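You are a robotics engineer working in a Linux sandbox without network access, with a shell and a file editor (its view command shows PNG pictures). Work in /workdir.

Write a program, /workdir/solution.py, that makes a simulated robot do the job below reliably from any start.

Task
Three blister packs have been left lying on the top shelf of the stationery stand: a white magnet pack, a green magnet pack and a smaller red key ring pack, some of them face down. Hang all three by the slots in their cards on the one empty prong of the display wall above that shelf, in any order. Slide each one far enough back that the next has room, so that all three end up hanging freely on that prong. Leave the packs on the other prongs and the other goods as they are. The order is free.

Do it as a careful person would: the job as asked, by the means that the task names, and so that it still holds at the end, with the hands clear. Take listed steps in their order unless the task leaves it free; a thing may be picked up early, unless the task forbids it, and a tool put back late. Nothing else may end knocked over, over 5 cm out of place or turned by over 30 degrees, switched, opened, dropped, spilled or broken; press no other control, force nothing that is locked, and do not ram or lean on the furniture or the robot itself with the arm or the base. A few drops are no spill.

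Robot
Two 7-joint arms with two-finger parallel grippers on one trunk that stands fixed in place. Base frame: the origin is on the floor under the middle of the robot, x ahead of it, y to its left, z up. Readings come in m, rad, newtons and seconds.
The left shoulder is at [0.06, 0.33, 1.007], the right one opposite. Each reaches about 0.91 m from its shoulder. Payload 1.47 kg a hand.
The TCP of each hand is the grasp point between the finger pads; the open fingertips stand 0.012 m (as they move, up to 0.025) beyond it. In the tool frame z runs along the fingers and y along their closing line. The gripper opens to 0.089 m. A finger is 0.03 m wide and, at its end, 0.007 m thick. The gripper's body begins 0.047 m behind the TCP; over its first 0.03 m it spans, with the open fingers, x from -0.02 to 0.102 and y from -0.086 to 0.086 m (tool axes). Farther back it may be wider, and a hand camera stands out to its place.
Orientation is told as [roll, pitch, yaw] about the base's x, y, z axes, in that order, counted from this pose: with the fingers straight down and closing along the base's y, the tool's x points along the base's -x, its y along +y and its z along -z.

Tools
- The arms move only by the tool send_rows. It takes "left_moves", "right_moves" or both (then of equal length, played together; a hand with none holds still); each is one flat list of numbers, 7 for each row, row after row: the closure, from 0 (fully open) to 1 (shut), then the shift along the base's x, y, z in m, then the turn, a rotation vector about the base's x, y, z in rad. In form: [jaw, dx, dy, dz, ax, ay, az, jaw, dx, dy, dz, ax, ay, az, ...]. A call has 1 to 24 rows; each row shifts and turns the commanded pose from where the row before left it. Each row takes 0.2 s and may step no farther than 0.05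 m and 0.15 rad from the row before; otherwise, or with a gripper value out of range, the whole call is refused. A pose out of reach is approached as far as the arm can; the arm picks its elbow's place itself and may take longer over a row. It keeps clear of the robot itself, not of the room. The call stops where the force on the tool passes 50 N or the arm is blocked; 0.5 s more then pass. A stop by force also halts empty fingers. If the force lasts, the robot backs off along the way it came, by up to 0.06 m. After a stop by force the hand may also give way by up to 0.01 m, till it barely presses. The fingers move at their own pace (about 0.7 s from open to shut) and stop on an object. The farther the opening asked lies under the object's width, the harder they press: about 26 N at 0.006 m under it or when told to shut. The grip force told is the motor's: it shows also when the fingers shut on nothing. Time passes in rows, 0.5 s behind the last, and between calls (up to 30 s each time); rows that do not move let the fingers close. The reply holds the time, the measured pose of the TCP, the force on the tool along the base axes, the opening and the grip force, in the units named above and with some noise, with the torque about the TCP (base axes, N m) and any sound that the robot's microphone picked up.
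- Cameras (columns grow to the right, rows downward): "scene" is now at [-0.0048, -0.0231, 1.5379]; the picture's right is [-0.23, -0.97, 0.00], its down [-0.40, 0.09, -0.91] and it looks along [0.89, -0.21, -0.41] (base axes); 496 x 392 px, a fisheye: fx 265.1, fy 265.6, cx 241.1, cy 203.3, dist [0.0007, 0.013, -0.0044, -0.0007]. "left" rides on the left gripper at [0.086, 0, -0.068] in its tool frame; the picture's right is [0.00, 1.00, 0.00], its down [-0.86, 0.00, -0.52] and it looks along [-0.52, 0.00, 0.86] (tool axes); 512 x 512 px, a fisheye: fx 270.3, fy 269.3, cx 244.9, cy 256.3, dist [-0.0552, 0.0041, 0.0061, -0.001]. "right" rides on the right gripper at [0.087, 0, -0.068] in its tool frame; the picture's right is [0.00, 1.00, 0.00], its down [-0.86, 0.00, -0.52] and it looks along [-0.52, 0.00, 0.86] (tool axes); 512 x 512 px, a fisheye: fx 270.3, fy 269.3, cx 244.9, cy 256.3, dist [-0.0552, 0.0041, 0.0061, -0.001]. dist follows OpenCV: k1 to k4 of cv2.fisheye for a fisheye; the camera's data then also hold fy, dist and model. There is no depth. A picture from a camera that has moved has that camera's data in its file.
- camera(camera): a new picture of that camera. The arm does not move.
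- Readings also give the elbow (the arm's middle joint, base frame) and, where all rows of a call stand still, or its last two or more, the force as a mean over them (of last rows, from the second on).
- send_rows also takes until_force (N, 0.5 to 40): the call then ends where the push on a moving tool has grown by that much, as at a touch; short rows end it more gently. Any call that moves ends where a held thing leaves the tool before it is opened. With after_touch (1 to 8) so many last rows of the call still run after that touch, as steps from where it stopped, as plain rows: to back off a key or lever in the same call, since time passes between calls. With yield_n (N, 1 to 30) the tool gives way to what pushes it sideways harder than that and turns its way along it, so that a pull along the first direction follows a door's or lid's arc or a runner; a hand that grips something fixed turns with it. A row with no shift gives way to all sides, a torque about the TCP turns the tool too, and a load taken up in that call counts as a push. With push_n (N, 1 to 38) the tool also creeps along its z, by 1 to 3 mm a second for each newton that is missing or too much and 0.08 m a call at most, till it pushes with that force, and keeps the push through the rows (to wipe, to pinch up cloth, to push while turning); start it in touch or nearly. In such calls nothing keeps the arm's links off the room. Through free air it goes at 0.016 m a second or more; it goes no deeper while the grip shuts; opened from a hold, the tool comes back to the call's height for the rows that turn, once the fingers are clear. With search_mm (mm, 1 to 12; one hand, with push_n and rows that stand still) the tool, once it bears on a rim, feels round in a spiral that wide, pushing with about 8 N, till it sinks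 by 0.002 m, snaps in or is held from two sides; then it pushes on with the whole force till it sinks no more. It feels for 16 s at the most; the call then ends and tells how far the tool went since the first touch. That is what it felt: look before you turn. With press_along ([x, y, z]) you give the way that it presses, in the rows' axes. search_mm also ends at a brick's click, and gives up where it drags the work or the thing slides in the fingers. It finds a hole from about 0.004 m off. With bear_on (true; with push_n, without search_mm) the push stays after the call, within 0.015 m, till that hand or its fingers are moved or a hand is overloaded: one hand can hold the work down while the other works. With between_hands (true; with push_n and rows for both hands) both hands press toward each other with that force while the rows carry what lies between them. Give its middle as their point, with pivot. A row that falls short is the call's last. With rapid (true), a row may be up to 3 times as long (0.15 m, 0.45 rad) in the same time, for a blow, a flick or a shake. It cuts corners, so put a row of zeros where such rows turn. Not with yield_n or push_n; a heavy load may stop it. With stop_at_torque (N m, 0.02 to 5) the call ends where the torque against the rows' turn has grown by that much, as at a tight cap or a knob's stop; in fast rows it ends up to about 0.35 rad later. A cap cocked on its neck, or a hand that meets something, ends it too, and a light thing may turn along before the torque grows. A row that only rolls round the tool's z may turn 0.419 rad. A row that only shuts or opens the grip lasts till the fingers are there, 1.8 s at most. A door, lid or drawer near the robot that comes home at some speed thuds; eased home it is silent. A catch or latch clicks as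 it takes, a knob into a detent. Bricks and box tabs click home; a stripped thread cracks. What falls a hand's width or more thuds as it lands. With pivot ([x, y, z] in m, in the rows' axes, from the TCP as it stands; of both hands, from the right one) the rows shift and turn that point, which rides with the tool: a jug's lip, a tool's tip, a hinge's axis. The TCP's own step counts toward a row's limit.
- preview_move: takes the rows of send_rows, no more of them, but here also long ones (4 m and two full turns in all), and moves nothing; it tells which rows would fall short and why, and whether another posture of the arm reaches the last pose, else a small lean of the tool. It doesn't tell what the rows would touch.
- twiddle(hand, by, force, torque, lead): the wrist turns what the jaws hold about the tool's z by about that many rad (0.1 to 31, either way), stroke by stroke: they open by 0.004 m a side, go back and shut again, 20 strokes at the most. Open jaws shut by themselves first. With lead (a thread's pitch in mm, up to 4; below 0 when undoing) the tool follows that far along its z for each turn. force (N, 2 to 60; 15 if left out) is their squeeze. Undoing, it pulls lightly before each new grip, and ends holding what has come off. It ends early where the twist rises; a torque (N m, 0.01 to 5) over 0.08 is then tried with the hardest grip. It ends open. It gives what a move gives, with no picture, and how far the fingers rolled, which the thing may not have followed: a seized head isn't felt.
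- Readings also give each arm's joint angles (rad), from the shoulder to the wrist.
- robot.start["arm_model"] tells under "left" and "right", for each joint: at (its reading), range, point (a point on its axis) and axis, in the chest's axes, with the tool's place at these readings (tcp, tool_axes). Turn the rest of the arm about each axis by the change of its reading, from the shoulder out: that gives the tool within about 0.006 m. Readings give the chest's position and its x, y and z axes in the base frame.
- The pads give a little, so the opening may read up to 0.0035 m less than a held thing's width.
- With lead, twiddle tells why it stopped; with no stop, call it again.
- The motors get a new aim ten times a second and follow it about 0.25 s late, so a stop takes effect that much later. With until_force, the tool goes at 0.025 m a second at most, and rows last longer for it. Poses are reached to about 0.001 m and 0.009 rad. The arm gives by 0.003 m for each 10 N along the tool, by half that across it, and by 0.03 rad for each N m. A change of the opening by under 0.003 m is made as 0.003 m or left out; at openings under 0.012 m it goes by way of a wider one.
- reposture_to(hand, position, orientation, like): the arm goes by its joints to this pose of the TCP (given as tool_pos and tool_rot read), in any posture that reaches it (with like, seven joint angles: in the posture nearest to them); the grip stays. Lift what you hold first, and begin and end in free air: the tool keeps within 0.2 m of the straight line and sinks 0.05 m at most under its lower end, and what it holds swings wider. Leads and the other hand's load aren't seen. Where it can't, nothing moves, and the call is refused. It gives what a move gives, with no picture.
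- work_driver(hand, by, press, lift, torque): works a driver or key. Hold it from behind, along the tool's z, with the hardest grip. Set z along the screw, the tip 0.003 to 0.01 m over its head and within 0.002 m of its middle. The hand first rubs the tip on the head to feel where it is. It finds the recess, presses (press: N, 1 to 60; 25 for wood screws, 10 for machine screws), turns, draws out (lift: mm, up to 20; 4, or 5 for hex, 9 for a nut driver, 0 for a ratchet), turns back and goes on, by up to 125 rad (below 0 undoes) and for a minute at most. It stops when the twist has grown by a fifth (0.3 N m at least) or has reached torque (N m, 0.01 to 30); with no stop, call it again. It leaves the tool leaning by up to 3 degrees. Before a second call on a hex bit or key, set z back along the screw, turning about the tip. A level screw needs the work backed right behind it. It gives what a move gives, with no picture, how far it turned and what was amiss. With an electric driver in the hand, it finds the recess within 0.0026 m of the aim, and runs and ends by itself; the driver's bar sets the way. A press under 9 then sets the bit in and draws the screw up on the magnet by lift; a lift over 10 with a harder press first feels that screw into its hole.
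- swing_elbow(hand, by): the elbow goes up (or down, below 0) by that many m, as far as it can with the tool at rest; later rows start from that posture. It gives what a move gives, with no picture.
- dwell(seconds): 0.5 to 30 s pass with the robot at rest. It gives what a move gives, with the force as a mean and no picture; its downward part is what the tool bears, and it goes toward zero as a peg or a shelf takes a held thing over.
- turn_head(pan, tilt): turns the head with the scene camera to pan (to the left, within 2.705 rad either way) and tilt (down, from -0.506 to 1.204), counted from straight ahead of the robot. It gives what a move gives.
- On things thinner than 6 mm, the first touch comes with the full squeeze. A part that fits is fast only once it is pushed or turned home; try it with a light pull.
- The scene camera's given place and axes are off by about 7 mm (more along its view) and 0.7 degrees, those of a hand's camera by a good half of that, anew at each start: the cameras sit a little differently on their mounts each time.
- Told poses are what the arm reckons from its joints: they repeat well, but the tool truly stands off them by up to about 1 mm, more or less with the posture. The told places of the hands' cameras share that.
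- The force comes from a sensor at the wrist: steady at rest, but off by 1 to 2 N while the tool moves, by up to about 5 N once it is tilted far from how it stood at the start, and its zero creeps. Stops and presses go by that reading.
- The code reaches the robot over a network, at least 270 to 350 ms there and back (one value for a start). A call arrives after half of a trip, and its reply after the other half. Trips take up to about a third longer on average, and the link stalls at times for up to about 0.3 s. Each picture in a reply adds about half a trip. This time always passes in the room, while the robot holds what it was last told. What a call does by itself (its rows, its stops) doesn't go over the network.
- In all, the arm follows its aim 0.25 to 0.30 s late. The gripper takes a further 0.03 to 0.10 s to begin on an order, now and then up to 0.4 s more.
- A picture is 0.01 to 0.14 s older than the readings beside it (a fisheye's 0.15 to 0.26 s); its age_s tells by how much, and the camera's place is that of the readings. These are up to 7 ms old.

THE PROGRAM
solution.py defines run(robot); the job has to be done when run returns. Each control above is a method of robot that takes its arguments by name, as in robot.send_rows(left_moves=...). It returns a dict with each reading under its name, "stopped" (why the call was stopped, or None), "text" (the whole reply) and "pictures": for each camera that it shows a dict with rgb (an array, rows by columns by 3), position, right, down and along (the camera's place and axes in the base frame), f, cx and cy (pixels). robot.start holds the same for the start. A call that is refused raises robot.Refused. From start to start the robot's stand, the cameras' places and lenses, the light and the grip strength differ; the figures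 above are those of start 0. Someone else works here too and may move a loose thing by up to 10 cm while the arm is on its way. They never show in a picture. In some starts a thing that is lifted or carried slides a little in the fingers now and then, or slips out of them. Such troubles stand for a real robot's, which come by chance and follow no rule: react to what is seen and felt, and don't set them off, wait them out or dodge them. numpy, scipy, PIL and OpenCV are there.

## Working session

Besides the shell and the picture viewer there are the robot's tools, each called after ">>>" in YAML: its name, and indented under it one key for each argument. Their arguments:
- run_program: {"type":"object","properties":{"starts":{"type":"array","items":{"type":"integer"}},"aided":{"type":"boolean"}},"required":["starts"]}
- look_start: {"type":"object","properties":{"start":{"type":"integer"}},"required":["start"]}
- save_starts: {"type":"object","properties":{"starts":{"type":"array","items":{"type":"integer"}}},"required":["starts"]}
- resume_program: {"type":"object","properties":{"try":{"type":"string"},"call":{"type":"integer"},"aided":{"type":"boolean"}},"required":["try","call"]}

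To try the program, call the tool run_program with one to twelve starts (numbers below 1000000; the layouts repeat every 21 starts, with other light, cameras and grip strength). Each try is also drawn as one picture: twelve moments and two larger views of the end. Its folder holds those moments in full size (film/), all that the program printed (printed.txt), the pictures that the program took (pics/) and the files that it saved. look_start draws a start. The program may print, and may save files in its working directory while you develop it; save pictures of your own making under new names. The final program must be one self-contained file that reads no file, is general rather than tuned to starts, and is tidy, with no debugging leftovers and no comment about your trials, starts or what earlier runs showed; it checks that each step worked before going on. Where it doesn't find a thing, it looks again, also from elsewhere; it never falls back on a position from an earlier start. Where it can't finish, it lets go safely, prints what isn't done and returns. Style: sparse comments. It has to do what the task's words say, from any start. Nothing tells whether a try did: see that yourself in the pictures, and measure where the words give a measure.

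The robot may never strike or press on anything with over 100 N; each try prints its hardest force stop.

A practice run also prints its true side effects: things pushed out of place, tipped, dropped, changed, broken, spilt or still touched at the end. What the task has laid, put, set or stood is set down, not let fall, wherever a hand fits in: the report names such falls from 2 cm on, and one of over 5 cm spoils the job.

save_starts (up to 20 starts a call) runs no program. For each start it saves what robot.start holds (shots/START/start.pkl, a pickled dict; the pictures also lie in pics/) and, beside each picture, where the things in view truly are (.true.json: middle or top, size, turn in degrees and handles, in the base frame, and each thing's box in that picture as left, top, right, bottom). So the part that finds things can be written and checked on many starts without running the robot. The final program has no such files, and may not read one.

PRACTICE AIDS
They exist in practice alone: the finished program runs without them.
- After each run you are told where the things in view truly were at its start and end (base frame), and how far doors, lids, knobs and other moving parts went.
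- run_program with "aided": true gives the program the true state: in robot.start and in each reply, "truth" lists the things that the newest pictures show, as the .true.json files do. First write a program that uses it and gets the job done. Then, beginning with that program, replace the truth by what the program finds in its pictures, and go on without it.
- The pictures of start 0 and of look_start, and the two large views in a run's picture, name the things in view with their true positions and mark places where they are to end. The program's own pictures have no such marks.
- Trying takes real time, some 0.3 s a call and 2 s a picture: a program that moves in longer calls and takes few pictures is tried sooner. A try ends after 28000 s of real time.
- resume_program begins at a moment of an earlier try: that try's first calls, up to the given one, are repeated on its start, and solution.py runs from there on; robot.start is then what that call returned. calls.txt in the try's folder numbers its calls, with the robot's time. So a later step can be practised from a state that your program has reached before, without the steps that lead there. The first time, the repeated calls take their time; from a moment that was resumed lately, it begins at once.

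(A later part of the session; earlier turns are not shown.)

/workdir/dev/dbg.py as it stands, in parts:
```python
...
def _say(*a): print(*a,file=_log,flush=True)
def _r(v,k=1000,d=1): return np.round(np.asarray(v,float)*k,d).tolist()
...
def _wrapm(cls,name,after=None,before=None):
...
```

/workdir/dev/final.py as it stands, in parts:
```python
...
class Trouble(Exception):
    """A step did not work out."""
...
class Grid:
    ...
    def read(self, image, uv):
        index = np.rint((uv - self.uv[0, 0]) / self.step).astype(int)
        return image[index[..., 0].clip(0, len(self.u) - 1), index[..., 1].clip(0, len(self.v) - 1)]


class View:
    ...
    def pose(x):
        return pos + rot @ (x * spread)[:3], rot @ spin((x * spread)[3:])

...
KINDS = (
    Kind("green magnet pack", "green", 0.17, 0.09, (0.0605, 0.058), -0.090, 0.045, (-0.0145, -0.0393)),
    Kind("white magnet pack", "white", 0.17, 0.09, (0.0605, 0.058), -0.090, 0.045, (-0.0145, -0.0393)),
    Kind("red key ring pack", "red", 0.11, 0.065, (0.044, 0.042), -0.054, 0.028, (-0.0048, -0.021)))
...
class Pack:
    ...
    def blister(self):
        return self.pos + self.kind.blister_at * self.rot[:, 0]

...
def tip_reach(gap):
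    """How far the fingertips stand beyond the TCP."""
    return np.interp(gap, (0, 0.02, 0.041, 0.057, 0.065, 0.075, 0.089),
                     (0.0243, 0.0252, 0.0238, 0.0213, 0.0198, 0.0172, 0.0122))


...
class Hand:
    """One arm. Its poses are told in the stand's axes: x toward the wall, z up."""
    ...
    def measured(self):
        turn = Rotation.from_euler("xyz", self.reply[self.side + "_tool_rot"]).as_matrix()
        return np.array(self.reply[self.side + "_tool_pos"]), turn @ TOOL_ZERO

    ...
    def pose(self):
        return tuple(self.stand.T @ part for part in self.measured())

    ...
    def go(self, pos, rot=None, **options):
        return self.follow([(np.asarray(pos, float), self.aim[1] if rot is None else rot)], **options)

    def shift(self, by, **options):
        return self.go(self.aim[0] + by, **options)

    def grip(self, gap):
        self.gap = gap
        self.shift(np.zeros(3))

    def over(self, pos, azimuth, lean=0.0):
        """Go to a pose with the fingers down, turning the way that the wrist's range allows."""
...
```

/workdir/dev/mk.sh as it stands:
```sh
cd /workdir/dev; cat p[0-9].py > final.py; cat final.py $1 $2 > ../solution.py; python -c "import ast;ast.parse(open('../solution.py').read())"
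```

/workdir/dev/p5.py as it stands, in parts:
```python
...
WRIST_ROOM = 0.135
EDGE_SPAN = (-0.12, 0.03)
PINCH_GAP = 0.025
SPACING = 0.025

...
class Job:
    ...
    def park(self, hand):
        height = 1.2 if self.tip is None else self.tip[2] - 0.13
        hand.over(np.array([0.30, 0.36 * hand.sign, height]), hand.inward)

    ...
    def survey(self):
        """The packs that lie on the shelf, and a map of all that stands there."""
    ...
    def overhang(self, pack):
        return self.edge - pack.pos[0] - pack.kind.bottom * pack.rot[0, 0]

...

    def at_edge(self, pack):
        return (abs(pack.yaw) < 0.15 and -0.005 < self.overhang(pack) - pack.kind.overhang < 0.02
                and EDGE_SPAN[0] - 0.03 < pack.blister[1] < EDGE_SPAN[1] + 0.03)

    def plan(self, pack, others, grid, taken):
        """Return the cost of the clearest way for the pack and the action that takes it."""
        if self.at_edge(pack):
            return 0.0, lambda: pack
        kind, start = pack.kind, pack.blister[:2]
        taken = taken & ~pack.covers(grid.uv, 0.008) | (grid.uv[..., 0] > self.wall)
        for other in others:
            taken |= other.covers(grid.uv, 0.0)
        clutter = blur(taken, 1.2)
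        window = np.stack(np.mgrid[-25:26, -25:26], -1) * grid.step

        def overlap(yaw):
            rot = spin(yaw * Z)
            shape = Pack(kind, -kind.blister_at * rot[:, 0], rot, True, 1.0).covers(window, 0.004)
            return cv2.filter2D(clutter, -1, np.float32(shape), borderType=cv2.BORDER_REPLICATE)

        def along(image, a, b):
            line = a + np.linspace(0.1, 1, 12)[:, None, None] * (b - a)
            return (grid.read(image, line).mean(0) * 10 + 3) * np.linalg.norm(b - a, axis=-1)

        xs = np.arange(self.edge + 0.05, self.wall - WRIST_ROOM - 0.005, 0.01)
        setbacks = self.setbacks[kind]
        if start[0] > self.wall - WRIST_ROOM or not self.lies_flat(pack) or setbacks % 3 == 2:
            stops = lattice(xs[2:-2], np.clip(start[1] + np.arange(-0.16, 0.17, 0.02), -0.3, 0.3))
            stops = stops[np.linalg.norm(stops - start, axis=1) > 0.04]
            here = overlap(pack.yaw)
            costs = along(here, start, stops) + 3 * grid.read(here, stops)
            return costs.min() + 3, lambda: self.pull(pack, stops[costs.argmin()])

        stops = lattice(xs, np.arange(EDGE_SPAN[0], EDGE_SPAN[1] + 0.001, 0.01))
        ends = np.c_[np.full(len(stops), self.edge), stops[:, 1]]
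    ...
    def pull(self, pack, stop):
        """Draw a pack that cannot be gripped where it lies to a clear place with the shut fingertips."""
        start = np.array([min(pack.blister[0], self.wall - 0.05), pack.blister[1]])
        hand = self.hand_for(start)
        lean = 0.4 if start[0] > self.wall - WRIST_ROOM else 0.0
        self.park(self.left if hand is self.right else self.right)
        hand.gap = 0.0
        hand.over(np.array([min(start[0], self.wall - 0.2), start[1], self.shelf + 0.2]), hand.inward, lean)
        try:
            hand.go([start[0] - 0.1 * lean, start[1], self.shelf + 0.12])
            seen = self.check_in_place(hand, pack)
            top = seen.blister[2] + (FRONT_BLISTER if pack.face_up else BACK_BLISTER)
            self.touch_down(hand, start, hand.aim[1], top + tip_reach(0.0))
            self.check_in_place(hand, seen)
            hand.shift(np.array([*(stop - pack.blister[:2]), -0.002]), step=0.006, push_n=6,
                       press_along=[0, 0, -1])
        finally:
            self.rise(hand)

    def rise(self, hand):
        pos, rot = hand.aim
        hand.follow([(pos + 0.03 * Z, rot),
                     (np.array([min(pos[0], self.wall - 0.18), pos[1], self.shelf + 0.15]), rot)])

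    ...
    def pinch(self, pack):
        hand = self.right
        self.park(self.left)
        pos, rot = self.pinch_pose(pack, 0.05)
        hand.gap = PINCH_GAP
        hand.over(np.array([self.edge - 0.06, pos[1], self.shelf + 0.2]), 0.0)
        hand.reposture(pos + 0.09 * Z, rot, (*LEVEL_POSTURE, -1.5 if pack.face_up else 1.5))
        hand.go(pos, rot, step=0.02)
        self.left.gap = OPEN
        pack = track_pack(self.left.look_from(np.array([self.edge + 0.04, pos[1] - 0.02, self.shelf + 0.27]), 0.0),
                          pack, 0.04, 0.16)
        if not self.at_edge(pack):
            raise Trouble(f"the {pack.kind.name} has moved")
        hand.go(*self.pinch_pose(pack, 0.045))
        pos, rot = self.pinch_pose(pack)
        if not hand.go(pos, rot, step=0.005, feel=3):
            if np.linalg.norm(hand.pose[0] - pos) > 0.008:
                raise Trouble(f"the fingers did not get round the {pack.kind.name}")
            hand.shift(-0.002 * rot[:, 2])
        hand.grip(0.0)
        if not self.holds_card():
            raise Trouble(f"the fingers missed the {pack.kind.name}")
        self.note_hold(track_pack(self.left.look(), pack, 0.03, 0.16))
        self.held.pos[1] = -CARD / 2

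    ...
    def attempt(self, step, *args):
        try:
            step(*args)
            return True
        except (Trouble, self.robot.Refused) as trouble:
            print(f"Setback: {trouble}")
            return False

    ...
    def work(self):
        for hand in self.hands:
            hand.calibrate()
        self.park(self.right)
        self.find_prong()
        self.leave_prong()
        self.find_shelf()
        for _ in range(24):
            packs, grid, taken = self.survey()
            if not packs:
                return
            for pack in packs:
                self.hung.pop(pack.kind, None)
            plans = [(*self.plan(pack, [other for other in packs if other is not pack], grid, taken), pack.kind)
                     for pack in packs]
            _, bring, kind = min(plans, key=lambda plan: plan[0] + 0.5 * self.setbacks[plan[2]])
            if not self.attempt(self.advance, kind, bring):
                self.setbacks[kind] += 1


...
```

```bash
cd /workdir/runs; python - <<'E'
import glob,re,numpy as np
for f in sorted(glob.glob('01[789]*/log.txt')+glob.glob('02*/log.txt')):
    L=open(f).read().split('\n')
    sh=[l for l in L if l.startswith('shelf')]
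    tip=[l for l in L if l.startswith('tip')]
    last=[l.split('shelf')[1] for l in L if l.startswith('held')]
    d=[];w=[]
    for i,l in enumerate(L):
        if l.startswith('== pinch'):
            for m in L[i+1:i+14]:
                if m.startswith('track'): d.append(eval(m.split(' d ')[1])[0]);break
        if l.startswith('held') and not any(x.startswith('== thread') or x.startswith('held') for x in L[max(0,i-8):i]):
            m=[x for x in L[:i] if x.startswith('   r')][-1]; w.append(float(m.split(' w ')[1].split()[0]))
    print(f[:11],sh[0] if sh else None,tip[0][4:25] if tip else None,'touch',last[0] if last else None,'d',d[:4],'w',w[:4])
E
```

```text
017_start12 shelf 777.7 edge 410.0 [617.0, 53.7, 1239.2] touch  780.8 d [-0.8, -3.3, -0.2] w [0.0027, 0.0027, 0.0027]
017_start14 shelf 777.5 edge 460.4 [666.4, 4.2, 1240.1]  touch  780.6 d [0.6, -1.1, 1.1] w [0.0028, 0.0028, 0.0028]
017_start3/ shelf 777.6 edge 409.5 [617.5, 4.0, 1237.8]  touch  779.9 d [-2.3, -2.9, -2.1] w [0.0028, 0.0028, 0.0028]
017_start4/ shelf 779.3 edge 410.5 [615.5, 53.0, 1240.5] touch  780.4 d [-0.9, -0.9, 1.4] w [0.0028, 0.0028, 0.0028]
017_start9/ shelf 777.0 edge 459.3 [666.3, -2.6, 1239.0] touch  778.9 d [-2.0, -2.5, -1.0] w [0.0029, 0.0029, 0.0029]
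018_start1/ shelf 779.0 edge 411.5 [616.5, 49.2, 1240.1] touch  780.0 d [-0.1, 0.1, 3.1] w [0.0027, 0.0027, 0.0027]
018_start10 shelf 779.8 edge 411.9 [616.9, 50.6, 1240.9] touch  780.2 d [3.6, 2.6, 2.4] w [0.0029, 0.0029, 0.0029]
018_start11 shelf 779.5 edge 462.4 [666.4, -4.2, 1242.1] touch  780.2 d [-0.1, -2.2, 2.1] w [0.0029, 0.0029, 0.0029]
018_start13 shelf 782.3 edge 460.0 [667.0, 0.3, 1240.5]  touch  780.7 d [3.0, 2.6, 2.0, 2.7] w [0.0028, 0.0028, 0.0028, 0.0028]
018_start15 shelf 777.8 edge 458.8 [666.8, 2.5, 1240.4]  touch  780.4 d [0.5, -0.5, -1.1] w [0.0028, 0.0028, 0.0028]
018_start2/ shelf 778.8 edge 460.1 [667.1, 0.0, 1239.9]  touch  780.1 d [25.2, 0.8, 1.5, 1.2] w [0.0027, 0.0027, 0.0027]
018_start5/ shelf 781.1 edge 458.6 [667.6, 3.3, 1240.2]  touch  780.5 d [-0.4, -0.5, 0.6] w [0.0028, 0.0028, 0.0028]
018_start6/ shelf 777.7 edge 410.2 [616.2, 49.1, 1241.7] touch  779.4 d [-0.2, -1.0, 2.5] w [0.0029, 0.0029, 0.0029]
018_start7/ shelf 777.6 edge 459.9 [666.9, 2.6, 1239.5]  touch  780.0 d [-2.1, -1.5, -0.8] w [0.0027, 0.0027, 0.0027]
018_start8/ shelf 780.6 edge 409.3 [617.3, 49.8, 1238.3] touch  780.5 d [-3.1, -2.1, -0.3] w [0.0028, 0.0028, 0.0028]
019_start0/ shelf 778.5 edge 410.2 [615.2, 2.2, 1242.1]  touch  780.0 d [-0.0, 0.2, -0.5, 1.6] w [0.0029, 0.0029, 0.0029, 0.0029]
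019_start1/ shelf 779.5 edge 412.2 [616.2, 48.7, 1240.7] touch  779.9 d [0.7, 0.2, -0.7, 3.3] w [0.0027, 0.0027, 0.0027, 0.0027]
019_start11 shelf 777.9 edge 462.4 [666.4, -3.0, 1240.9] touch  780.3 d [-0.1, -0.7, -0.7, -0.9] w [0.0029, 0.0029, 0.0029, 0.0029]
019_start2/ shelf 778.6 edge 460.4 [667.4, -0.7, 1239.8] touch  780.0 d [2.0, 1.7, 0.8, 0.5] w [0.0027, 0.0027, 0.0027, 0.0027]
019_start3/ shelf 777.8 edge 408.9 [617.9, 4.8, 1237.5]  touch  780.0 d [-2.6, -1.5, -2.8, -2.3] w [0.0028, 0.0028, 0.0028, 0.0028]
019_start4/ shelf 778.0 edge 409.4 [616.4, 51.5, 1239.9] touch  780.2 d [-0.5, 0.5, -0.7, 1.5] w [0.0028, 0.0028, 0.0028, 0.0028]
019_start5/ shelf 779.8 edge 458.3 [667.3, -0.4, 1241.9] touch  780.4 d [0.4, 3.3, 0.5, 3.2] w [0.0028, 0.0028, 0.0028, 0.0028]
019_start6/ shelf 778.6 edge 410.6 [616.6, 48.4, 1241.0] touch  779.5 d [-0.4, 0.3, -1.3, 2.2] w [0.0029, 0.0029, 0.0029, 0.0029]
019_start7/ shelf 777.7 edge 458.9 [666.9, 2.2, 1239.3]  touch  779.8 d [-1.8, 0.6, -1.8, -0.9] w [0.0027, 0.0027, 0.0027, 0.0027]
019_start8/ shelf 778.6 edge 408.4 [617.4, 50.4, 1238.3] touch  780.4 d [-3.0, -4.0, -0.9, -0.4] w [0.0028, 0.0028, 0.0028, 0.0028]
020_start0/ shelf 778.7 edge 410.6 [617.6, 0.5, 1239.1]  touch  779.7 d [-0.2, -1.0, 2.2] w [0.0029, 0.0029, 0.0029]
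020_start1/ shelf 778.7 edge 412.2 [616.2, 49.3, 1240.3] touch  780.1 d [-0.0, 0.2, 2.5] w [0.0027, 0.0027, 0.0027]
020_start2/ shelf 778.6 edge 460.2 [667.2, 0.1, 1240.1]  touch  780.0 d [1.8, 2.2, 1.2] w [0.0027, 0.0027, 0.0027]
020_start3/ shelf 778.4 edge 409.0 [618.0, 4.0, 1237.9]  touch  779.9 d [-2.9, -2.5, -1.9] w [0.0028, 0.0028, 0.0028]
020_start4/ shelf 779.4 edge 410.2 [616.2, 51.8, 1240.1] touch  780.1 d [24.3, 0.5, -0.6, -1.0] w [0.0028, 0.0028, 0.0028, 0.0028]
020_start6/ shelf 778.0 edge 410.6 [616.6, 48.5, 1241.2] touch  779.2 d [2.0, -0.7, 1.1, 2.5] w [0.0029, 0.0029, 0.0029, 0.0029]
020_start7/ shelf 779.1 edge 459.9 [665.9, 0.0, 1241.7]  touch  779.7 d [-1.7, -2.2, -1.1] w [0.0027, 0.0027, 0.0027]
020_start8/ shelf 780.5 edge 408.9 [616.9, 51.6, 1239.0] touch  780.6 d [-3.1, -2.9, -0.3] w [0.0028, 0.0028, 0.0028]
022_start10 shelf 777.5 edge 458.5 [668.5, -3.0, 1241.2] touch  780.3 d [4.8, 3.7, 5.6] w [0.0029, 0.0029]
```

```bash
cd /workdir/runs; python - <<'E'
import glob,re,numpy as np,collections
W=collections.defaultdict(list);T=collections.defaultdict(list);S=collections.defaultdict(list)
for f in sorted(glob.glob('01[89]*/log.txt')+glob.glob('02*/log.txt')):
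    L=open(f).read().split('\n')
    for i,l in enumerate(L):
        if l.startswith('== slide'):
            c=l.split()[2];up=re.search(r'up(\d)',l).group(1);q=int(l.split('sup')[1].split()[1])%2
            blk=[]
            for m in L[i+1:]:
                if m.startswith('==') or m.startswith('survey'):break
                blk.append(m)
            tr=[k for k,m in enumerate(blk) if m.startswith('track')]
            if len(tr)>=3:
                mv=[m for m in blk[tr[1]:tr[2]] if ' w ' in m]
                W[c=='red',q,up].append(round(1000*float(mv[3].split(' w ')[1].split()[0]),1))
            if tr: T[c].append(round(float(np.linalg.norm(eval(blk[tr[0]].split(' d ')[1]))),1))
        if l.startswith('survey'):
            c=l.split()[1];p=eval(re.search(r'pos(\[.*?\])',l).group(1));up=re.search(r'up(\d)',l).group(1)
            S[c,up].append((p[2],float(re.search(r'tilt([\d.]+)',l).group(1))))
for k in W:print(k,sorted(W[k]))
for k in T:print(k,sorted(T[k]))
for k in S:a=np.array(S[k]);print(k,len(a),np.percentile(a[:,0],[0,5,50,95,100]),np.percentile(a[:,1],[50,95,100]))
E
```

```text
(False, 0, '0') [58.0, 58.1, 58.3, 58.3, 58.3, 58.3, 58.3, 58.3, 58.3, 58.3, 58.3, 58.3, 58.4, 58.4, 58.4, 58.4, 58.4, 58.4, 58.4, 58.5, 58.5, 58.5, 58.5, 58.5, 58.8, 58.8]
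(True, 0, '0') [41.8, 41.9, 41.9, 42.0, 42.0, 42.0, 42.0, 42.1, 42.1, 42.1, 42.3, 42.4, 42.4, 42.4, 42.4, 42.4, 42.5, 42.5, 42.5, 42.5, 42.5, 42.5, 42.5, 42.5, 42.5]
(False, 1, '1') [60.8, 60.8, 60.8, 60.8, 60.8, 60.8, 60.8, 60.8, 60.9, 60.9, 61.1, 61.1, 61.1, 61.2, 61.2, 61.2, 61.2, 61.2, 61.2, 61.2, 61.2, 61.2, 61.2, 61.2, 61.2, 61.2, 61.2, 61.2, 61.2, 61.2, 61.2]
(True, 1, '0') [43.9, 44.0, 44.0, 44.1, 44.3, 44.4, 44.4]
(False, 1, '0') [60.7, 60.8, 60.8, 60.8, 60.8, 61.2, 61.2]
(True, 1, '1') [43.9]
green [0.1, 0.4, 0.7, 0.8, 0.8, 0.9, 0.9, 0.9, 1.1, 1.1, 1.1, 1.2, 1.2, 1.2, 1.3, 1.3, 1.3, 1.3, 1.3, 1.3, 1.4, 1.4, 1.5, 1.6, 1.6, 1.6, 1.7, 1.8, 1.8, 1.8, 1.8, 2.0, 2.1, 2.2, 2.2, 2.3, 2.4, 2.9]
red [0.9, 1.1, 1.1, 1.3, 1.4, 1.5, 1.6, 1.6, 1.6, 1.7, 1.7, 1.7, 1.7, 1.9, 1.9, 2.0, 2.0, 2.1, 2.2, 2.3, 2.3, 2.3, 2.3, 2.3, 2.4, 2.5, 2.6, 2.7, 2.8, 3.1, 3.1, 3.1, 3.2, 3.3, 3.3, 3.5, 4.1]
white [1.0, 1.3, 1.7, 1.9, 2.0, 2.1, 2.2, 2.3, 2.3, 2.3, 2.5, 2.5, 2.5, 2.6, 2.7, 2.8, 2.9, 2.9, 2.9, 3.1, 3.4, 3.7, 3.7, 4.3, 4.4, 4.4, 4.7, 5.0, 5.6]
('green', '0') 38 [785.8  786.1  788.   789.83 791.1 ] [1.  1.7 1.8]
('white', '1') 113 [780.8  781.9  783.7  785.54 786.5 ] [0.5  1.28 2.  ]
('red', '0') 81 [783.8 784.4 786.4 789.  790.4] [0.6 1.4 1.8]
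('green', '1') 6 [784.   784.1  784.55 785.45 785.5 ] [1.1   1.325 1.4  ]
('red', '1') 4 [784.9   785.02  785.8   787.005 787.2  ] [0.9  1.75 1.9 ]
```

```bash
cd /workdir/dev && python - <<'E'
s=open('p5.py').read()
def rep(a,b):
    global s
    assert s.count(a)==1,a
    s=s.replace(a,b)
rep("""    def at_edge(self, pack):
        return (abs(pack.yaw) < 0.15 and -0.005 < self.overhang(pack) - pack.kind.overhang < 0.02
                and EDGE_SPAN[0] - 0.03 < pack.blister[1] < EDGE_SPAN[1] + 0.03)
""","""    def at_edge(self, pack, slack=0.0):
        return (abs(pack.yaw) < 0.13 + 5 * slack
                and -0.004 - slack < self.overhang(pack) - pack.kind.overhang < 0.017 + slack
                and EDGE_SPAN[0] - 0.025 - slack < pack.blister[1] < EDGE_SPAN[1] + 0.025 + slack)
""")
rep("""        if self.at_edge(pack):
            return 0.0, lambda: pack
        kind, start = pack.kind, pack.blister[:2]
""","""        kind, start, setbacks = pack.kind, pack.blister[:2], self.setbacks[pack.kind]
        if self.at_edge(pack) and setbacks < 2:
            return 0.0, lambda: pack
""")
rep("""        setbacks = self.setbacks[kind]
        if start[0]""","""        if start[0]""")
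rep("""        start = np.array([min(pack.blister[0], self.wall - 0.05), pack.blister[1]])
""","""        start = np.array([np.clip(pack.blister[0], self.edge + 0.015, self.wall - 0.05), pack.blister[1]])
""")
rep("""        if not self.at_edge(pack):
            raise Trouble(f"the {pack.kind.name} has moved")
""","""        if not self.at_edge(pack, CAMERA_SLACK):
            raise Trouble(f"the {pack.kind.name} has moved")
""")
rep("plan[0] + 0.5 * self.setbacks[plan[2]])","plan[0] + 0.5 * self.setbacks[plan[2]] ** 2)")
rep("PINCH_GAP = 0.025\n","CAMERA_SLACK = 0.007\nPINCH_GAP = 0.025\n")
open('p5.py','w').write(s)
E
cat inj.py sc.py ident.py; sed -n 1,260p ../runs/021_start109/calls.txt | awk 'NR>100 && NR<135'
```

```text
_run2=run
def run(robot):
    todo=list(_S[_which(robot)]);_say('== inject',todo)
    cur={}
    def due(where):
        j=cur.get('j')
        if j and j.held and (where,j.held.kind.colour) in todo:
            todo.remove((where,j.held.kind.colour));_say('== INJECT',where);return True
    def drop():
        h=cur['j'].right;h.grip(0.014);p,R=h.aim;h.shift(-.06*R[:,2],step=.05);h.grip(0.0)
        raise Trouble('injected drop')
    pr=Job.present
    def present(j,pack):
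        cur['j']=j;h=j.right
        for where,side in (('level',None),('roll',-Z)):
            if due(where):
                h.shift(.02*Z);h.go(j.level_place(),frame(X,h.aim[1][:,0]))
                if side is not None: h.go(j.level_place(),frame(X,side))
                drop()
        pr(j,pack)
        if due('standoff'): drop()
        if due('laydown'): raise Trouble('injected failure')
    Job.present=present
    fo=Hand.follow
    def follow(h,poses,*a,**k):
        if len(poses)==3 and a==(0.005,3) and due('entry'): drop()
        if len(poses)==3 and a==(0.005,3) and due('fail_entry'): raise Trouble('injected')
        r=fo(h,poses,*a,**k)
        if len(poses)==7 and due('fail_bar'): raise Trouble('injected')
        if len(poses)==3 and a==(0.005,3) and due('tip'): drop()
        if len(poses)==7 and due('bar'): drop()
        return r
    Hand.follow=follow
    _run2(robot)
_S={0:[('standoff','green'),('bar','white')],1:[('entry','red'),('fail_bar','green')],2:[('standoff','white'),('fail_bar','red')],3:[('bar','green'),('bar','red')],4:[('fail_entry','green'),('tip','red')],6:[('standoff','red'),('fail_bar','white')],7:[('entry','white'),('entry','green')],8:[('tip','white'),('standoff','green')]}
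_T={0: [134.87, 133.52, 126.53, 138.7, 134.41, 129.52, 129.65, 121.39, 111.73], 1: [117.29, 114.7, 106.22, 126.03, 126.72, 120.67, 145.88, 146.76, 142.78], 2: [136.73, 146.38, 149.37, 132.82, 134.36, 133.31, 152.09, 154.3, 155.61], 3: [156.3, 157.59, 157.65, 135.64, 140.32, 139.9, 148.43, 149.35, 146.68], 4: [122.14, 125.63, 121.6, 123.09, 126.56, 118.29, 153.06, 149.56, 140.55], 5: [135.23, 133.33, 130.42, 126.41, 124.63, 122.76, 130.97, 128.42, 127.92], 6: [104.36, 106.99, 104.4, 119.26, 117.26, 114.43, 161.8, 165.29, 153.47], 7: [101.29, 106.17, 101.41, 113.6, 112.6, 105.43, 109.66, 107.13, 104.31], 8: [106.78, 109.64, 109.31, 117.89, 123.34, 121.19, 135.72, 137.46, 133.54], 9: [105.47, 117.16, 121.19, 105.62, 111.95, 113.87, 140.85, 147.52, 152.22], 10: [118.46, 118.59, 117.66, 102.23, 102.13, 99.47, 157.31, 148.98, 146.43], 11: [125.35, 126.85, 122.67, 123.44, 123.3, 113.31, 136.08, 137.44, 131.79], 12: [121.18, 131.52, 132.89, 140.97, 135.91, 124.87, 144.92, 146.81, 143.12], 13: [111.76, 122.66, 118.57, 107.17, 106.07, 97.21, 158.01, 154.84, 144.15], 14: [133.42, 131.46, 121.41, 128.16, 125.53, 115.61, 167.85, 174.53, 168.19], 15: [100.34, 97.97, 91.82, 106.77, 107.34, 99.98, 136.37, 133.81, 129.7], 16: [110.69, 116.38, 114.27, 120.37, 121.76, 116.94, 130.79, 133.47, 127.91], 17: [116.56, 123.39, 123.95, 144.05, 137.84, 124.43, 133.3, 143.63, 148.49], 18: [114.83, 113.61, 104.71, 126.98, 127.44, 118.68, 135.11, 130.21, 121.48], 19: [138.96, 139.13, 132.89, 151.75, 153.1, 147.82, 165.0, 166.8, 163.87], 20: [130.23, 132.72, 131.22, 135.35, 128.64, 121.33, 141.08, 139.45, 134.85], 21: [109.17, 113.63, 110.7, 129.16, 122.98, 112.94, 143.81, 145.32, 142.68], 22: [105.21, 104.46, 102.23, 125.81, 122.58, 114.79, 147.29, 150.83, 146.74], 23: [125.01, 123.49, 119.04, 135.47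, 132.72, 125.83, 146.97, 144.13, 142.29], 24: [138.58, 143.01, 148.46, 123.56, 124.14, 120.13, 155.63, 151.5, 144.65], 25: [111.71, 114.3, 114.35, 122.84, 120.65, 110.96, 139.9, 145.42, 146.33], 26: [97.8, 101.07, 98.42, 129.31, 127.97, 121.27, 132.98, 137.88, 131.09], 27: [129.46, 130.96, 128.81, 121.84, 126.5, 125.84, 136.74, 140.91, 141.97], 28: [149.51, 145.21, 137.67, 135.97, 132.28, 125.3, 129.77, 133.59, 131.22], 29: [123.38, 120.41, 113.46, 127.03, 125.35, 118.52, 145.64, 146.42, 139.62], 30: [116.73, 115.45, 105.21, 117.08, 115.16, 103.85, 145.1, 143.76, 134.22], 31: [147.08, 147.8, 145.54, 138.71, 133.6, 129.17, 140.83, 140.66, 134.52], 32: [115.86, 116.44, 112.8, 112.05, 106.4, 99.24, 138.77, 137.14, 131.1], 33: [126.04, 120.58, 110.71, 128.67, 129.69, 126.07, 130.6, 139.19, 135.85], 34: [126.29, 134.03, 136.93, 124.34, 126.8, 126.71, 134.09, 143.62, 149.58], 35: [132.74, 133.77, 127.77, 131.2, 128.3, 118.78, 158.69, 158.46, 148.79], 36: [150.54, 144.97, 137.95, 137.11, 131.29, 123.85, 156.52, 149.04, 142.42], 37: [137.45, 136.12, 127.9, 143.74, 141.7, 132.58, 159.38, 154.39, 142.7], 38: [127.72, 130.02, 127.93, 89.9, 93.31, 95.59, 128.89, 146.55, 158.63], 39: [117.92, 123.16, 120.11, 122.82, 125.28, 119.2, 145.43, 141.23, 131.62]}
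def _which(robot):
    v=[x for c in ("left","right","scene") for x in np.asarray(robot.start["pictures"][c]["rgb"],float).mean((0,1))]
    return min(_T,key=lambda k:np.abs(np.array(_T[k])-v).sum())
101 181.4 s camera
102 183.5 s send_rows
103 184.9 s send_rows
104 187.8 s reposture_to
105 189.7 s send_rows
106 193.3 s send_rows
107 193.7 s camera
108 194.9 s send_rows
109 197.6 s send_rows
110 199.1 s send_rows
111 199.4 s camera
112 202.9 s send_rows
113 204.9 s send_rows
114 206.2 s send_rows
115 208.2 s send_rows
116 212.0 s send_rows
117 213.5 s send_rows
118 213.8 s camera
119 215.6 s send_rows
120 217.6 s send_rows
121 220.6 s reposture_to
122 223.3 s send_rows
123 223.6 s camera
124 225.8 s send_rows
125 226.1 s camera
126 234.6 s send_rows
127 236.1 s send_rows
128 237.5 s send_rows
129 237.8 s camera
130 239.3 s send_rows
131 241.4 s send_rows
132 243.5 s send_rows
133 243.8 s camera
134 245.1 s send_rows
```

View /workdir/runs/021_start109/film.png

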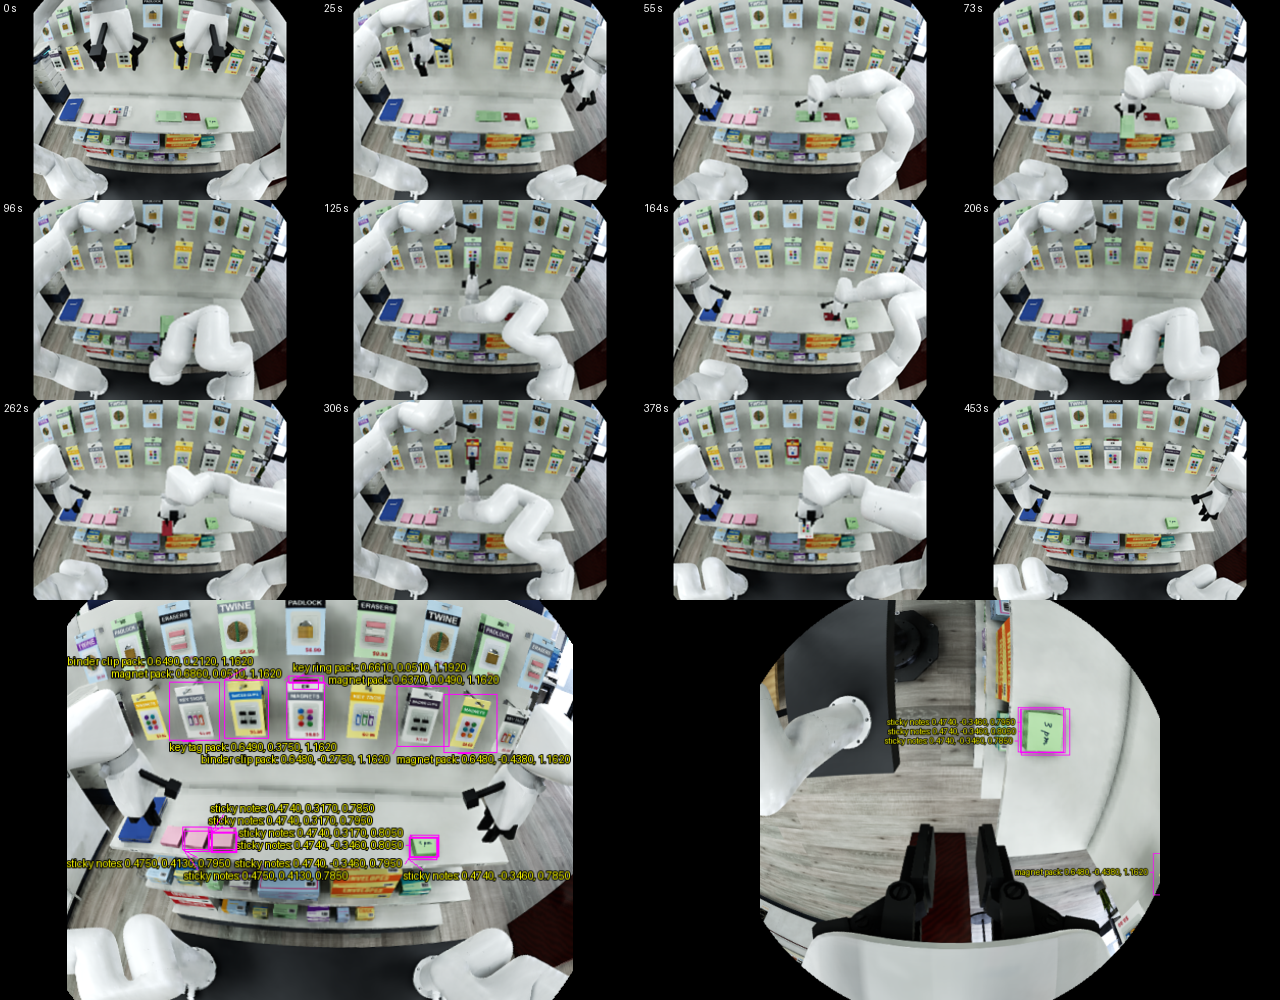

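```bash
cd /workdir/dev && python - <<'E'
s=open('p5.py').read()
def rep(a,b):
    global s
    assert s.count(a)==1,a
    s=s.replace(a,b)
rep("""    def rise(self, hand):
""","""    def brush(self, x, towards):
        \"\"\"Pass the shut fingers low over the shelf to lay flat a slipped pack that stands on its edge.\"\"\"
        hand, height = self.right, self.shelf + 0.045 + tip_reach(0.0)
        first, last = (EDGE_SPAN[0] - 0.1, self.tip[1] + 0.12)[::towards]
        self.park(self.left)
        hand.gap = 0.0
        hand.over(np.array([x, first, self.shelf + 0.22]), hand.inward)
        if hand.go([x, first, height], step=0.005, feel=3):
            hand.go([x, last, height], step=0.005, feel=4)
        self.rise(hand)

    def rise(self, hand):
""")
rep("""        for _ in range(24):
            packs, grid, taken = self.survey()
            if not packs:
                return
""","""        for _ in range(24):
            packs, grid, taken = self.survey()
            for x, towards in ((self.edge + 0.11, 1), (self.wall - WRIST_ROOM, -1)):
                if not packs and any(self.setbacks[kind] for kind in KINDS if kind not in self.hung):
                    self.attempt(self.brush, x, towards)
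                    packs, grid, taken = self.survey()
            if not packs:
                return
""")
open('p5.py','w').write(s)
E
cat > x5.py <<'E'
_run2=run
_wrapm(Job,'brush',None,lambda j,a,k:_say('== brush',a))
def run(robot):
    rng=np.random.default_rng(int(np.asarray(robot.start['pictures']['left']['rgb'],int).sum()))
    left={k:2 for k in KINDS};st={'n':None}
    pr=Job.present
    def present(j,pack):
        if left[pack.kind]:
            left[pack.kind]-=1
            st['n']=int(rng.uniform(5,22 if pack.face_up else 45));_say('== ARM',st['n'])
        try: pr(j,pack)
        finally: st['n']=None
    Job.present=present
    fo=Hand.follow
    class Rb:
        def __init__(s,h): s.h=h
        def send_rows(s,**k):
            rows=np.reshape(k['right_moves'],(-1,7)).copy()
            if st['n']>=len(rows):
                st['n']-=len(rows);return robot.send_rows(**k)
            n=min(st['n'],21);rows=rows[:n+3];rows[n:,0]=0.6;st['n']=None
            h=s.h;h.reply=robot.send_rows(right_moves=rows.ravel().tolist());h.commanded=h.measured();h.robot=robot
            _say('== INJECT',_r(h.pose[0]),_r(h.pose[1][:,0],1,2),_r(h.pose[1][:,2],1,2))
            h.gap=0.035
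            if h.pose[1][2,2]>0.3: h.shift(-.05*h.pose[1][:,2],step=.05)
            h.grip(0.035);h.grip(0.0)
            raise Trouble('injected drop')
    def follow(h,*a,**k):
        if st['n'] is None or h.side!='right': return fo(h,*a,**k)
        h.robot=Rb(h)
        try: return fo(h,*a,**k)
        finally: h.robot=robot
    Hand.follow=follow
    _run2(robot)
E
sh mk.sh dbg.py x5.py
```

```text
(no output)
```

>>> run_program:
  starts: [107,0,1,2,3,4]

```text
start 107: the program ran to its end; ended at 1009 s after 521 calls; force stops 0; side effects: returned pack was dropped, not set down; peg pack was dropped, not set down; tag pack was dropped, not set down; picture: runs/023_start107/film.png
truly, at the start (base frame, m): magnet pack middle [0.61, 0.23, 0.785], turned 180.0 degrees; empty shop hook top [0.72, 0.0, 1.24], turned -90.0 degrees; magnet pack middle [0.58, -0.108, 0.785], turned 180.0 degrees; key ring pack middle [0.58, -0.268, 0.785], turned 180.0 degrees; eraser pack middle [0.699, -0.163, 1.402], turned -90.0 degrees; twine pack middle [0.699, 0.162, 1.402], turned -90.0 degrees; padlock pack middle [0.699, 0.0, 1.402], turned -90.0 degrees; binder clip pack middle [0.699, 0.162, 1.162], turned -90.0 degrees; key tag pack middle [0.699, -0.163, 1.162], turned -90.0 degrees; padlock pack middle [0.729, 0.0, 1.402], turned -90.0 degrees
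truly, at the end (base frame, m): magnet pack middle [0.695, -0.001, 1.162], turned -89.0 degrees; empty shop hook top [0.72, 0.0, 1.24], turned -90.0 degrees; magnet pack middle [0.741, 0.0, 1.162], turned -90.0 degrees; key ring pack middle [0.719, 0.001, 1.192], turned -89.0 degrees; sticky notes middle [0.524, -0.396, 0.805], turned -87.0 degrees; sticky notes middle [0.524, -0.396, 0.795], turned -87.0 degrees; sticky notes middle [0.525, 0.363, 0.795], turned -93.0 degrees; sticky notes middle [0.524, 0.267, 0.805], turned -86.0 degrees; sticky notes middle [0.524, -0.396, 0.785], turned -87.0 degrees; sticky notes middle [0.525, 0.363, 0.785], turned -93.0 degrees; sticky notes middle [0.524, 0.267, 0.795], turned -86.0 degrees; sticky notes middle [0.525, 0.459, 0.795], turned -93.0 degrees; binder clip pack middle [0.698, -0.325, 1.162], turned -90.0 degrees; key tag pack middle [0.699, 0.325, 1.162], turned -90.0 degrees; sticky notes middle [0.524, 0.267, 0.785], turned -86.0 degrees; sticky notes middle [0.525, 0.459, 0.785], turned -93.0 degrees
Setback: injected drop
Setback: the green magnet pack is not seen hanging
Setback: injected drop
Setback: the green magnet pack is not seen hanging
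Setback: injected drop
Setback: the red key ring pack is not seen hanging
Setback: injected drop
Setback: the red key ring pack is not seen hanging
Setback: injected drop
Setback: the white magnet pack is not seen hanging
Setback: injected drop
Setback: the white magnet pack is not seen hanging
The green magnet pack hangs on the prong.
The white magnet pack hangs on the prong.
The red key ring pack hangs on the prong.

start 0: the program ran to its end; ended at 831 s after 456 calls; force stops 0; side effects: peg pack was dropped, not set down; tag pack was dropped, not set down; picture: runs/023_start0/film.png
truly, at the start (base frame, m): magnet pack middle [0.56, 0.23, 0.785], turned 180.0 degrees; empty shop hook top [0.67, 0.0, 1.24], turned -90.0 degrees; magnet pack middle [0.53, -0.108, 0.785], turned 180.0 degrees; key ring pack middle [0.53, -0.268, 0.785], turned 180.0 degrees; twine pack middle [0.649, 0.162, 1.402], turned -90.0 degrees; padlock pack middle [0.649, 0.0, 1.402], turned -90.0 degrees; eraser pack middle [0.649, -0.163, 1.402], turned -90.0 degrees; binder clip pack middle [0.649, 0.162, 1.162], turned -90.0 degrees; padlock pack middle [0.679, 0.0, 1.402], turned -90.0 degrees; key tag pack middle [0.649, -0.163, 1.162], turned -90.0 degrees; binder clip pack middle [0.679, 0.162, 1.162], turned -90.0 degrees; twine pack middle [0.648, -0.325, 1.402], turned -90.0 degrees; eraser pack middle [0.649, 0.325, 1.402], turned -90.0 degrees; binder clip pack middle [0.648, -0.325, 1.162], turned -90.0 degrees; key tag pack middle [0.649, 0.325, 1.162], turned -90.0 degrees
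truly, at the end (base frame, m): magnet pack middle [0.633, 0.0, 1.162], turned -90.0 degrees; empty shop hook top [0.67, 0.0, 1.24], turned -90.0 degrees; magnet pack middle [0.686, -0.001, 1.162], turned -90.0 degrees; key ring pack middle [0.659, -0.001, 1.192], turned -90.0 degrees; key tag pack middle [0.649, 0.325, 1.162], turned -90.0 degrees; sticky notes middle [0.474, -0.396, 0.805], turned -87.0 degrees; binder clip pack middle [0.648, -0.325, 1.162], turned -90.0 degrees; sticky notes middle [0.475, 0.363, 0.795], turned -93.0 degrees; sticky notes middle [0.474, -0.396, 0.795], turned -87.0 degrees; sticky notes middle [0.474, 0.267, 0.805], turned -86.0 degrees; sticky notes middle [0.475, 0.363, 0.785], turned -93.0 degrees; sticky notes middle [0.474, -0.396, 0.785], turned -87.0 degrees; sticky notes middle [0.474, 0.267, 0.795], turned -86.0 degrees; sticky notes middle [0.475, 0.459, 0.795], turned -93.0 degrees; magnet pack middle [0.649, 0.487, 1.162], turned -90.0 degrees; magnet pack middle [0.648, -0.488, 1.162], turned -90.0 degrees
Setback: the green magnet pack is not where it should be
Setback: injected drop
Setback: the green magnet pack is not seen hanging
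Setback: the fingers missed the blister of the green magnet pack
Setback: injected drop
Setback: the green magnet pack is not seen hanging
Setback: injected drop
Setback: the red key ring pack is not seen hanging
Setback: right arm: stopped in row 18 (right hand): the held thing left the tool; the commanded pose is now the measured one
Setback: the red key ring pack is not seen hanging
The green magnet pack hangs on the prong.
The white magnet pack hangs on the prong.
The red key ring pack hangs on the prong.

start 1: the program ran to its end; ended at 1146 s after 589 calls; force stops 1, the hardest at 50 N; side effects: peg pack was dropped, not set down; tag pack was dropped, not set down; returned pack was dropped, not set down; picture: runs/023_start1/film.png
truly, at the start (base frame, m): magnet pack middle [0.56, 0.28, 0.785], turned 180.0 degrees; empty shop hook top [0.67, 0.05, 1.24], turned -90.0 degrees; magnet pack middle [0.53, -0.058, 0.785], turned 180.0 degrees; key ring pack middle [0.53, -0.218, 0.785], turned 180.0 degrees; eraser pack middle [0.649, -0.113, 1.402], turned -90.0 degrees; padlock pack middle [0.649, 0.05, 1.402], turned -90.0 degrees; key tag pack middle [0.649, -0.113, 1.162], turned -90.0 degrees; twine pack middle [0.648, -0.275, 1.402], turned -90.0 degrees; binder clip pack middle [0.649, 0.212, 1.162], turned -90.0 degrees; binder clip pack middle [0.648, -0.275, 1.162], turned -90.0 degrees; binder clip pack middle [0.679, 0.212, 1.162], turned -90.0 degrees; binder clip pack middle [0.678, -0.275, 1.162], turned -90.0 degrees; eraser pack middle [0.649, 0.375, 1.402], turned -90.0 degrees
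truly, at the end (base frame, m): magnet pack middle [0.636, 0.05, 1.162], turned -90.0 degrees; empty shop hook top [0.67, 0.05, 1.24], turned -90.0 degrees; magnet pack middle [0.663, 0.05, 1.162], turned -90.0 degrees; key ring pack middle [0.692, 0.049, 1.192], turned -90.0 degrees; sticky notes middle [0.474, -0.346, 0.805], turned -87.0 degrees; key tag pack middle [0.649, 0.375, 1.162], turned -90.0 degrees; sticky notes middle [0.474, 0.317, 0.805], turned -86.0 degrees; sticky notes middle [0.474, -0.346, 0.795], turned -87.0 degrees; magnet pack middle [0.648, -0.438, 1.162], turned -90.0 degrees; binder clip pack middle [0.648, -0.275, 1.162], turned -90.0 degrees; sticky notes middle [0.474, 0.317, 0.795], turned -86.0 degrees; sticky notes middle [0.475, 0.413, 0.795], turned -93.0 degrees; sticky notes middle [0.474, -0.346, 0.785], turned -87.0 degrees; sticky notes middle [0.474, 0.317, 0.785], turned -86.0 degrees; sticky notes middle [0.475, 0.413, 0.785], turned -93.0 degrees; binder clip pack middle [0.649, 0.212, 1.162], turned -90.0 degrees
Setback: the green magnet pack is not where it should be
Setback: injected drop
Setback: the red key ring pack is not seen hanging
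Setback: injected drop
Setback: the red key ring pack is not seen hanging
Setback: right arm: stopped in row 1 (right hand): the force on the tool passed its limit at 50 N (the readings are from after the stop); the commanded pose is now the measured one
Setback: injected drop
Setback: the green magnet pack is not seen hanging
Setback: injected drop
Setback: the green magnet pack is not seen hanging
Setback: injected drop
Setback: the white magnet pack is not seen hanging
Setback: injected drop
Setback: the white magnet pack is not seen hanging
The green magnet pack hangs on the prong.
The white magnet pack hangs on the prong.
The red key ring pack hangs on the prong.

start 2: the program ran to its end; ended at 288 s after 158 calls; force stops 0; side effects: none; picture: runs/023_start2/film.png
truly, at the start (base frame, m): magnet pack middle [0.61, 0.23, 0.785], turned 180.0 degrees; empty shop hook top [0.72, 0.0, 1.24], turned -90.0 degrees; magnet pack middle [0.58, -0.108, 0.785], turned 180.0 degrees; key ring pack middle [0.58, -0.268, 0.785], turned 180.0 degrees; padlock pack middle [0.699, 0.0, 1.402], turned -90.0 degrees; eraser pack middle [0.699, -0.163, 1.402], turned -90.0 degrees; binder clip pack middle [0.699, 0.162, 1.162], turned -90.0 degrees; key tag pack middle [0.699, -0.163, 1.162], turned -90.0 degrees
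truly, at the end (base frame, m): magnet pack middle [0.61, 0.23, 0.785], turned 180.0 degrees; empty shop hook top [0.72, 0.0, 1.24], turned -90.0 degrees; magnet pack middle [0.613, -0.153, 0.785], turned 178.0 degrees; key ring pack middle [0.56, 0.048, 0.785], turned -130.0 degrees; sticky notes middle [0.524, -0.396, 0.805], turned -87.0 degrees; sticky notes middle [0.524, -0.396, 0.795], turned -87.0 degrees; sticky notes middle [0.525, 0.363, 0.795], turned -93.0 degrees; sticky notes middle [0.524, 0.267, 0.805], turned -86.0 degrees; sticky notes middle [0.524, -0.396, 0.785], turned -87.0 degrees; sticky notes middle [0.525, 0.363, 0.785], turned -93.0 degrees; sticky notes middle [0.524, 0.267, 0.795], turned -86.0 degrees; sticky notes middle [0.525, 0.459, 0.795], turned -93.0 degrees; key tag pack middle [0.699, 0.325, 1.162], turned -90.0 degrees; binder clip pack middle [0.698, -0.325, 1.162], turned -90.0 degrees; sticky notes middle [0.524, 0.267, 0.785], turned -86.0 degrees; sticky notes middle [0.525, 0.459, 0.785], turned -93.0 degrees
Setback: the green magnet pack is not where it should be
Setback: injected drop
Setback: the red key ring pack is not seen hanging
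Setback: injected drop
Setback: the red key ring pack is not seen hanging
Setback: left arm: out of reach
Not done: the green magnet pack is not hung.
Not done: the white magnet pack is not hung.
Not done: the red key ring pack is not hung.

start 3: the program ran to its end; ended at 893 s after 485 calls; force stops 0; side effects: tag pack was dropped, not set down; returned pack was dropped, not set down; picture: runs/023_start3/film.png
truly, at the start (base frame, m): magnet pack middle [0.56, 0.231, 0.785], turned -180.0 degrees; empty shop hook top [0.67, 0.0, 1.24], turned -90.0 degrees; magnet pack middle [0.53, -0.108, 0.785], turned -180.0 degrees; key ring pack middle [0.53, -0.268, 0.785], turned -180.0 degrees; twine pack middle [0.649, 0.162, 1.402], turned -90.0 degrees; padlock pack middle [0.649, 0.0, 1.402], turned -90.0 degrees; eraser pack middle [0.649, -0.162, 1.402], turned -90.0 degrees; binder clip pack middle [0.649, 0.162, 1.162], turned -90.0 degrees; key tag pack middle [0.649, -0.162, 1.162], turned -90.0 degrees; binder clip pack middle [0.679, 0.162, 1.162], turned -90.0 degrees; twine pack middle [0.649, -0.325, 1.402], turned -90.0 degrees; eraser pack middle [0.649, 0.325, 1.402], turned -90.0 degrees; binder clip pack middle [0.649, -0.325, 1.162], turned -90.0 degrees; key tag pack middle [0.649, 0.325, 1.162], turned -90.0 degrees
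truly, at the end (base frame, m): magnet pack middle [0.543, 0.029, 0.785], turned -93.0 degrees; empty shop hook top [0.67, 0.0, 1.24], turned -90.0 degrees; magnet pack middle [0.69, 0.001, 1.162], turned -90.0 degrees; key ring pack middle [0.667, 0.0, 1.192], turned -91.0 degrees; sticky notes middle [0.474, -0.396, 0.805], turned -87.0 degrees; key tag pack middle [0.649, 0.325, 1.162], turned -90.0 degrees; binder clip pack middle [0.649, -0.325, 1.162], turned -90.0 degrees; sticky notes middle [0.474, -0.396, 0.795], turned -87.0 degrees; sticky notes middle [0.475, 0.363, 0.795], turned -93.0 degrees; sticky notes middle [0.474, 0.267, 0.805], turned -86.0 degrees; sticky notes middle [0.474, -0.396, 0.785], turned -87.0 degrees; sticky notes middle [0.475, 0.363, 0.785], turned -93.0 degrees; sticky notes middle [0.474, 0.267, 0.795], turned -86.0 degrees; magnet pack middle [0.649, 0.488, 1.162], turned -90.0 degrees; sticky notes middle [0.474, 0.459, 0.795], turned -93.0 degrees; magnet pack middle [0.649, -0.488, 1.162], turned -90.0 degrees
Setback: injected drop
Setback: the green magnet pack is not seen hanging
Setback: injected drop
Setback: the green magnet pack is not seen hanging
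Setback: injected drop
Setback: the red key ring pack is not seen hanging
Setback: injected drop
Setback: the red key ring pack is not seen hanging
Setback: injected drop
Setback: the white magnet pack is not seen hanging
Setback: injected drop
Setback: the white magnet pack is not seen hanging
Setback: left arm: out of reach
The green magnet pack hangs on the prong.
Not done: the white magnet pack is not hung.
The red key ring pack hangs on the prong.

start 4: the program ran to its end; ended at 267 s after 146 calls; force stops 0; side effects: none; picture: runs/023_start4/film.png
truly, at the start (base frame, m): magnet pack middle [0.56, 0.28, 0.785], turned 180.0 degrees; empty shop hook top [0.67, 0.05, 1.24], turned -90.0 degrees; magnet pack middle [0.53, -0.058, 0.785], turned 180.0 degrees; key ring pack middle [0.53, -0.218, 0.785], turned 180.0 degrees; eraser pack middle [0.649, -0.113, 1.402], turned -90.0 degrees; padlock pack middle [0.649, 0.05, 1.402], turned -90.0 degrees; twine pack middle [0.649, 0.212, 1.402], turned -90.0 degrees; key tag pack middle [0.649, -0.113, 1.162], turned -90.0 degrees; twine pack middle [0.648, -0.275, 1.402], turned -90.0 degrees; binder clip pack middle [0.649, 0.212, 1.162], turned -90.0 degrees; padlock pack middle [0.679, 0.05, 1.402], turned -90.0 degrees; binder clip pack middle [0.648, -0.275, 1.162], turned -90.0 degrees; binder clip pack middle [0.679, 0.212, 1.162], turned -90.0 degrees; eraser pack middle [0.649, 0.375, 1.402], turned -90.0 degrees; binder clip pack middle [0.678, -0.275, 1.162], turned -90.0 degrees
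truly, at the end (base frame, m): magnet pack middle [0.56, 0.28, 0.785], turned 180.0 degrees; empty shop hook top [0.67, 0.05, 1.24], turned -90.0 degrees; magnet pack middle [0.56, -0.012, 0.785], turned 165.0 degrees; key ring pack middle [0.473, 0.008, 0.786], turned -81.0 degrees; sticky notes middle [0.474, -0.346, 0.805], turned -87.0 degrees; key tag pack middle [0.649, 0.375, 1.162], turned -90.0 degrees; sticky notes middle [0.474, 0.317, 0.805], turned -86.0 degrees; sticky notes middle [0.474, -0.346, 0.795], turned -87.0 degrees; sticky notes middle [0.474, 0.317, 0.795], turned -86.0 degrees; sticky notes middle [0.475, 0.413, 0.795], turned -93.0 degrees; magnet pack middle [0.648, -0.438, 1.162], turned -90.0 degrees; sticky notes middle [0.474, -0.346, 0.785], turned -87.0 degrees; binder clip pack middle [0.648, -0.275, 1.162], turned -90.0 degrees; sticky notes middle [0.474, 0.317, 0.785], turned -86.0 degrees; sticky notes middle [0.475, 0.413, 0.785], turned -93.0 degrees; binder clip pack middle [0.649, 0.212, 1.162], turned -90.0 degrees
Setback: the green magnet pack is not where it should be
Setback: injected drop
Setback: the red key ring pack is not seen hanging
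Setback: injected drop
Setback: the red key ring pack is not seen hanging
Setback: left arm: out of reach
Not done: the green magnet pack is not hung.
Not done: the white magnet pack is not hung.
Not done: the red key ring pack is not hung.
```

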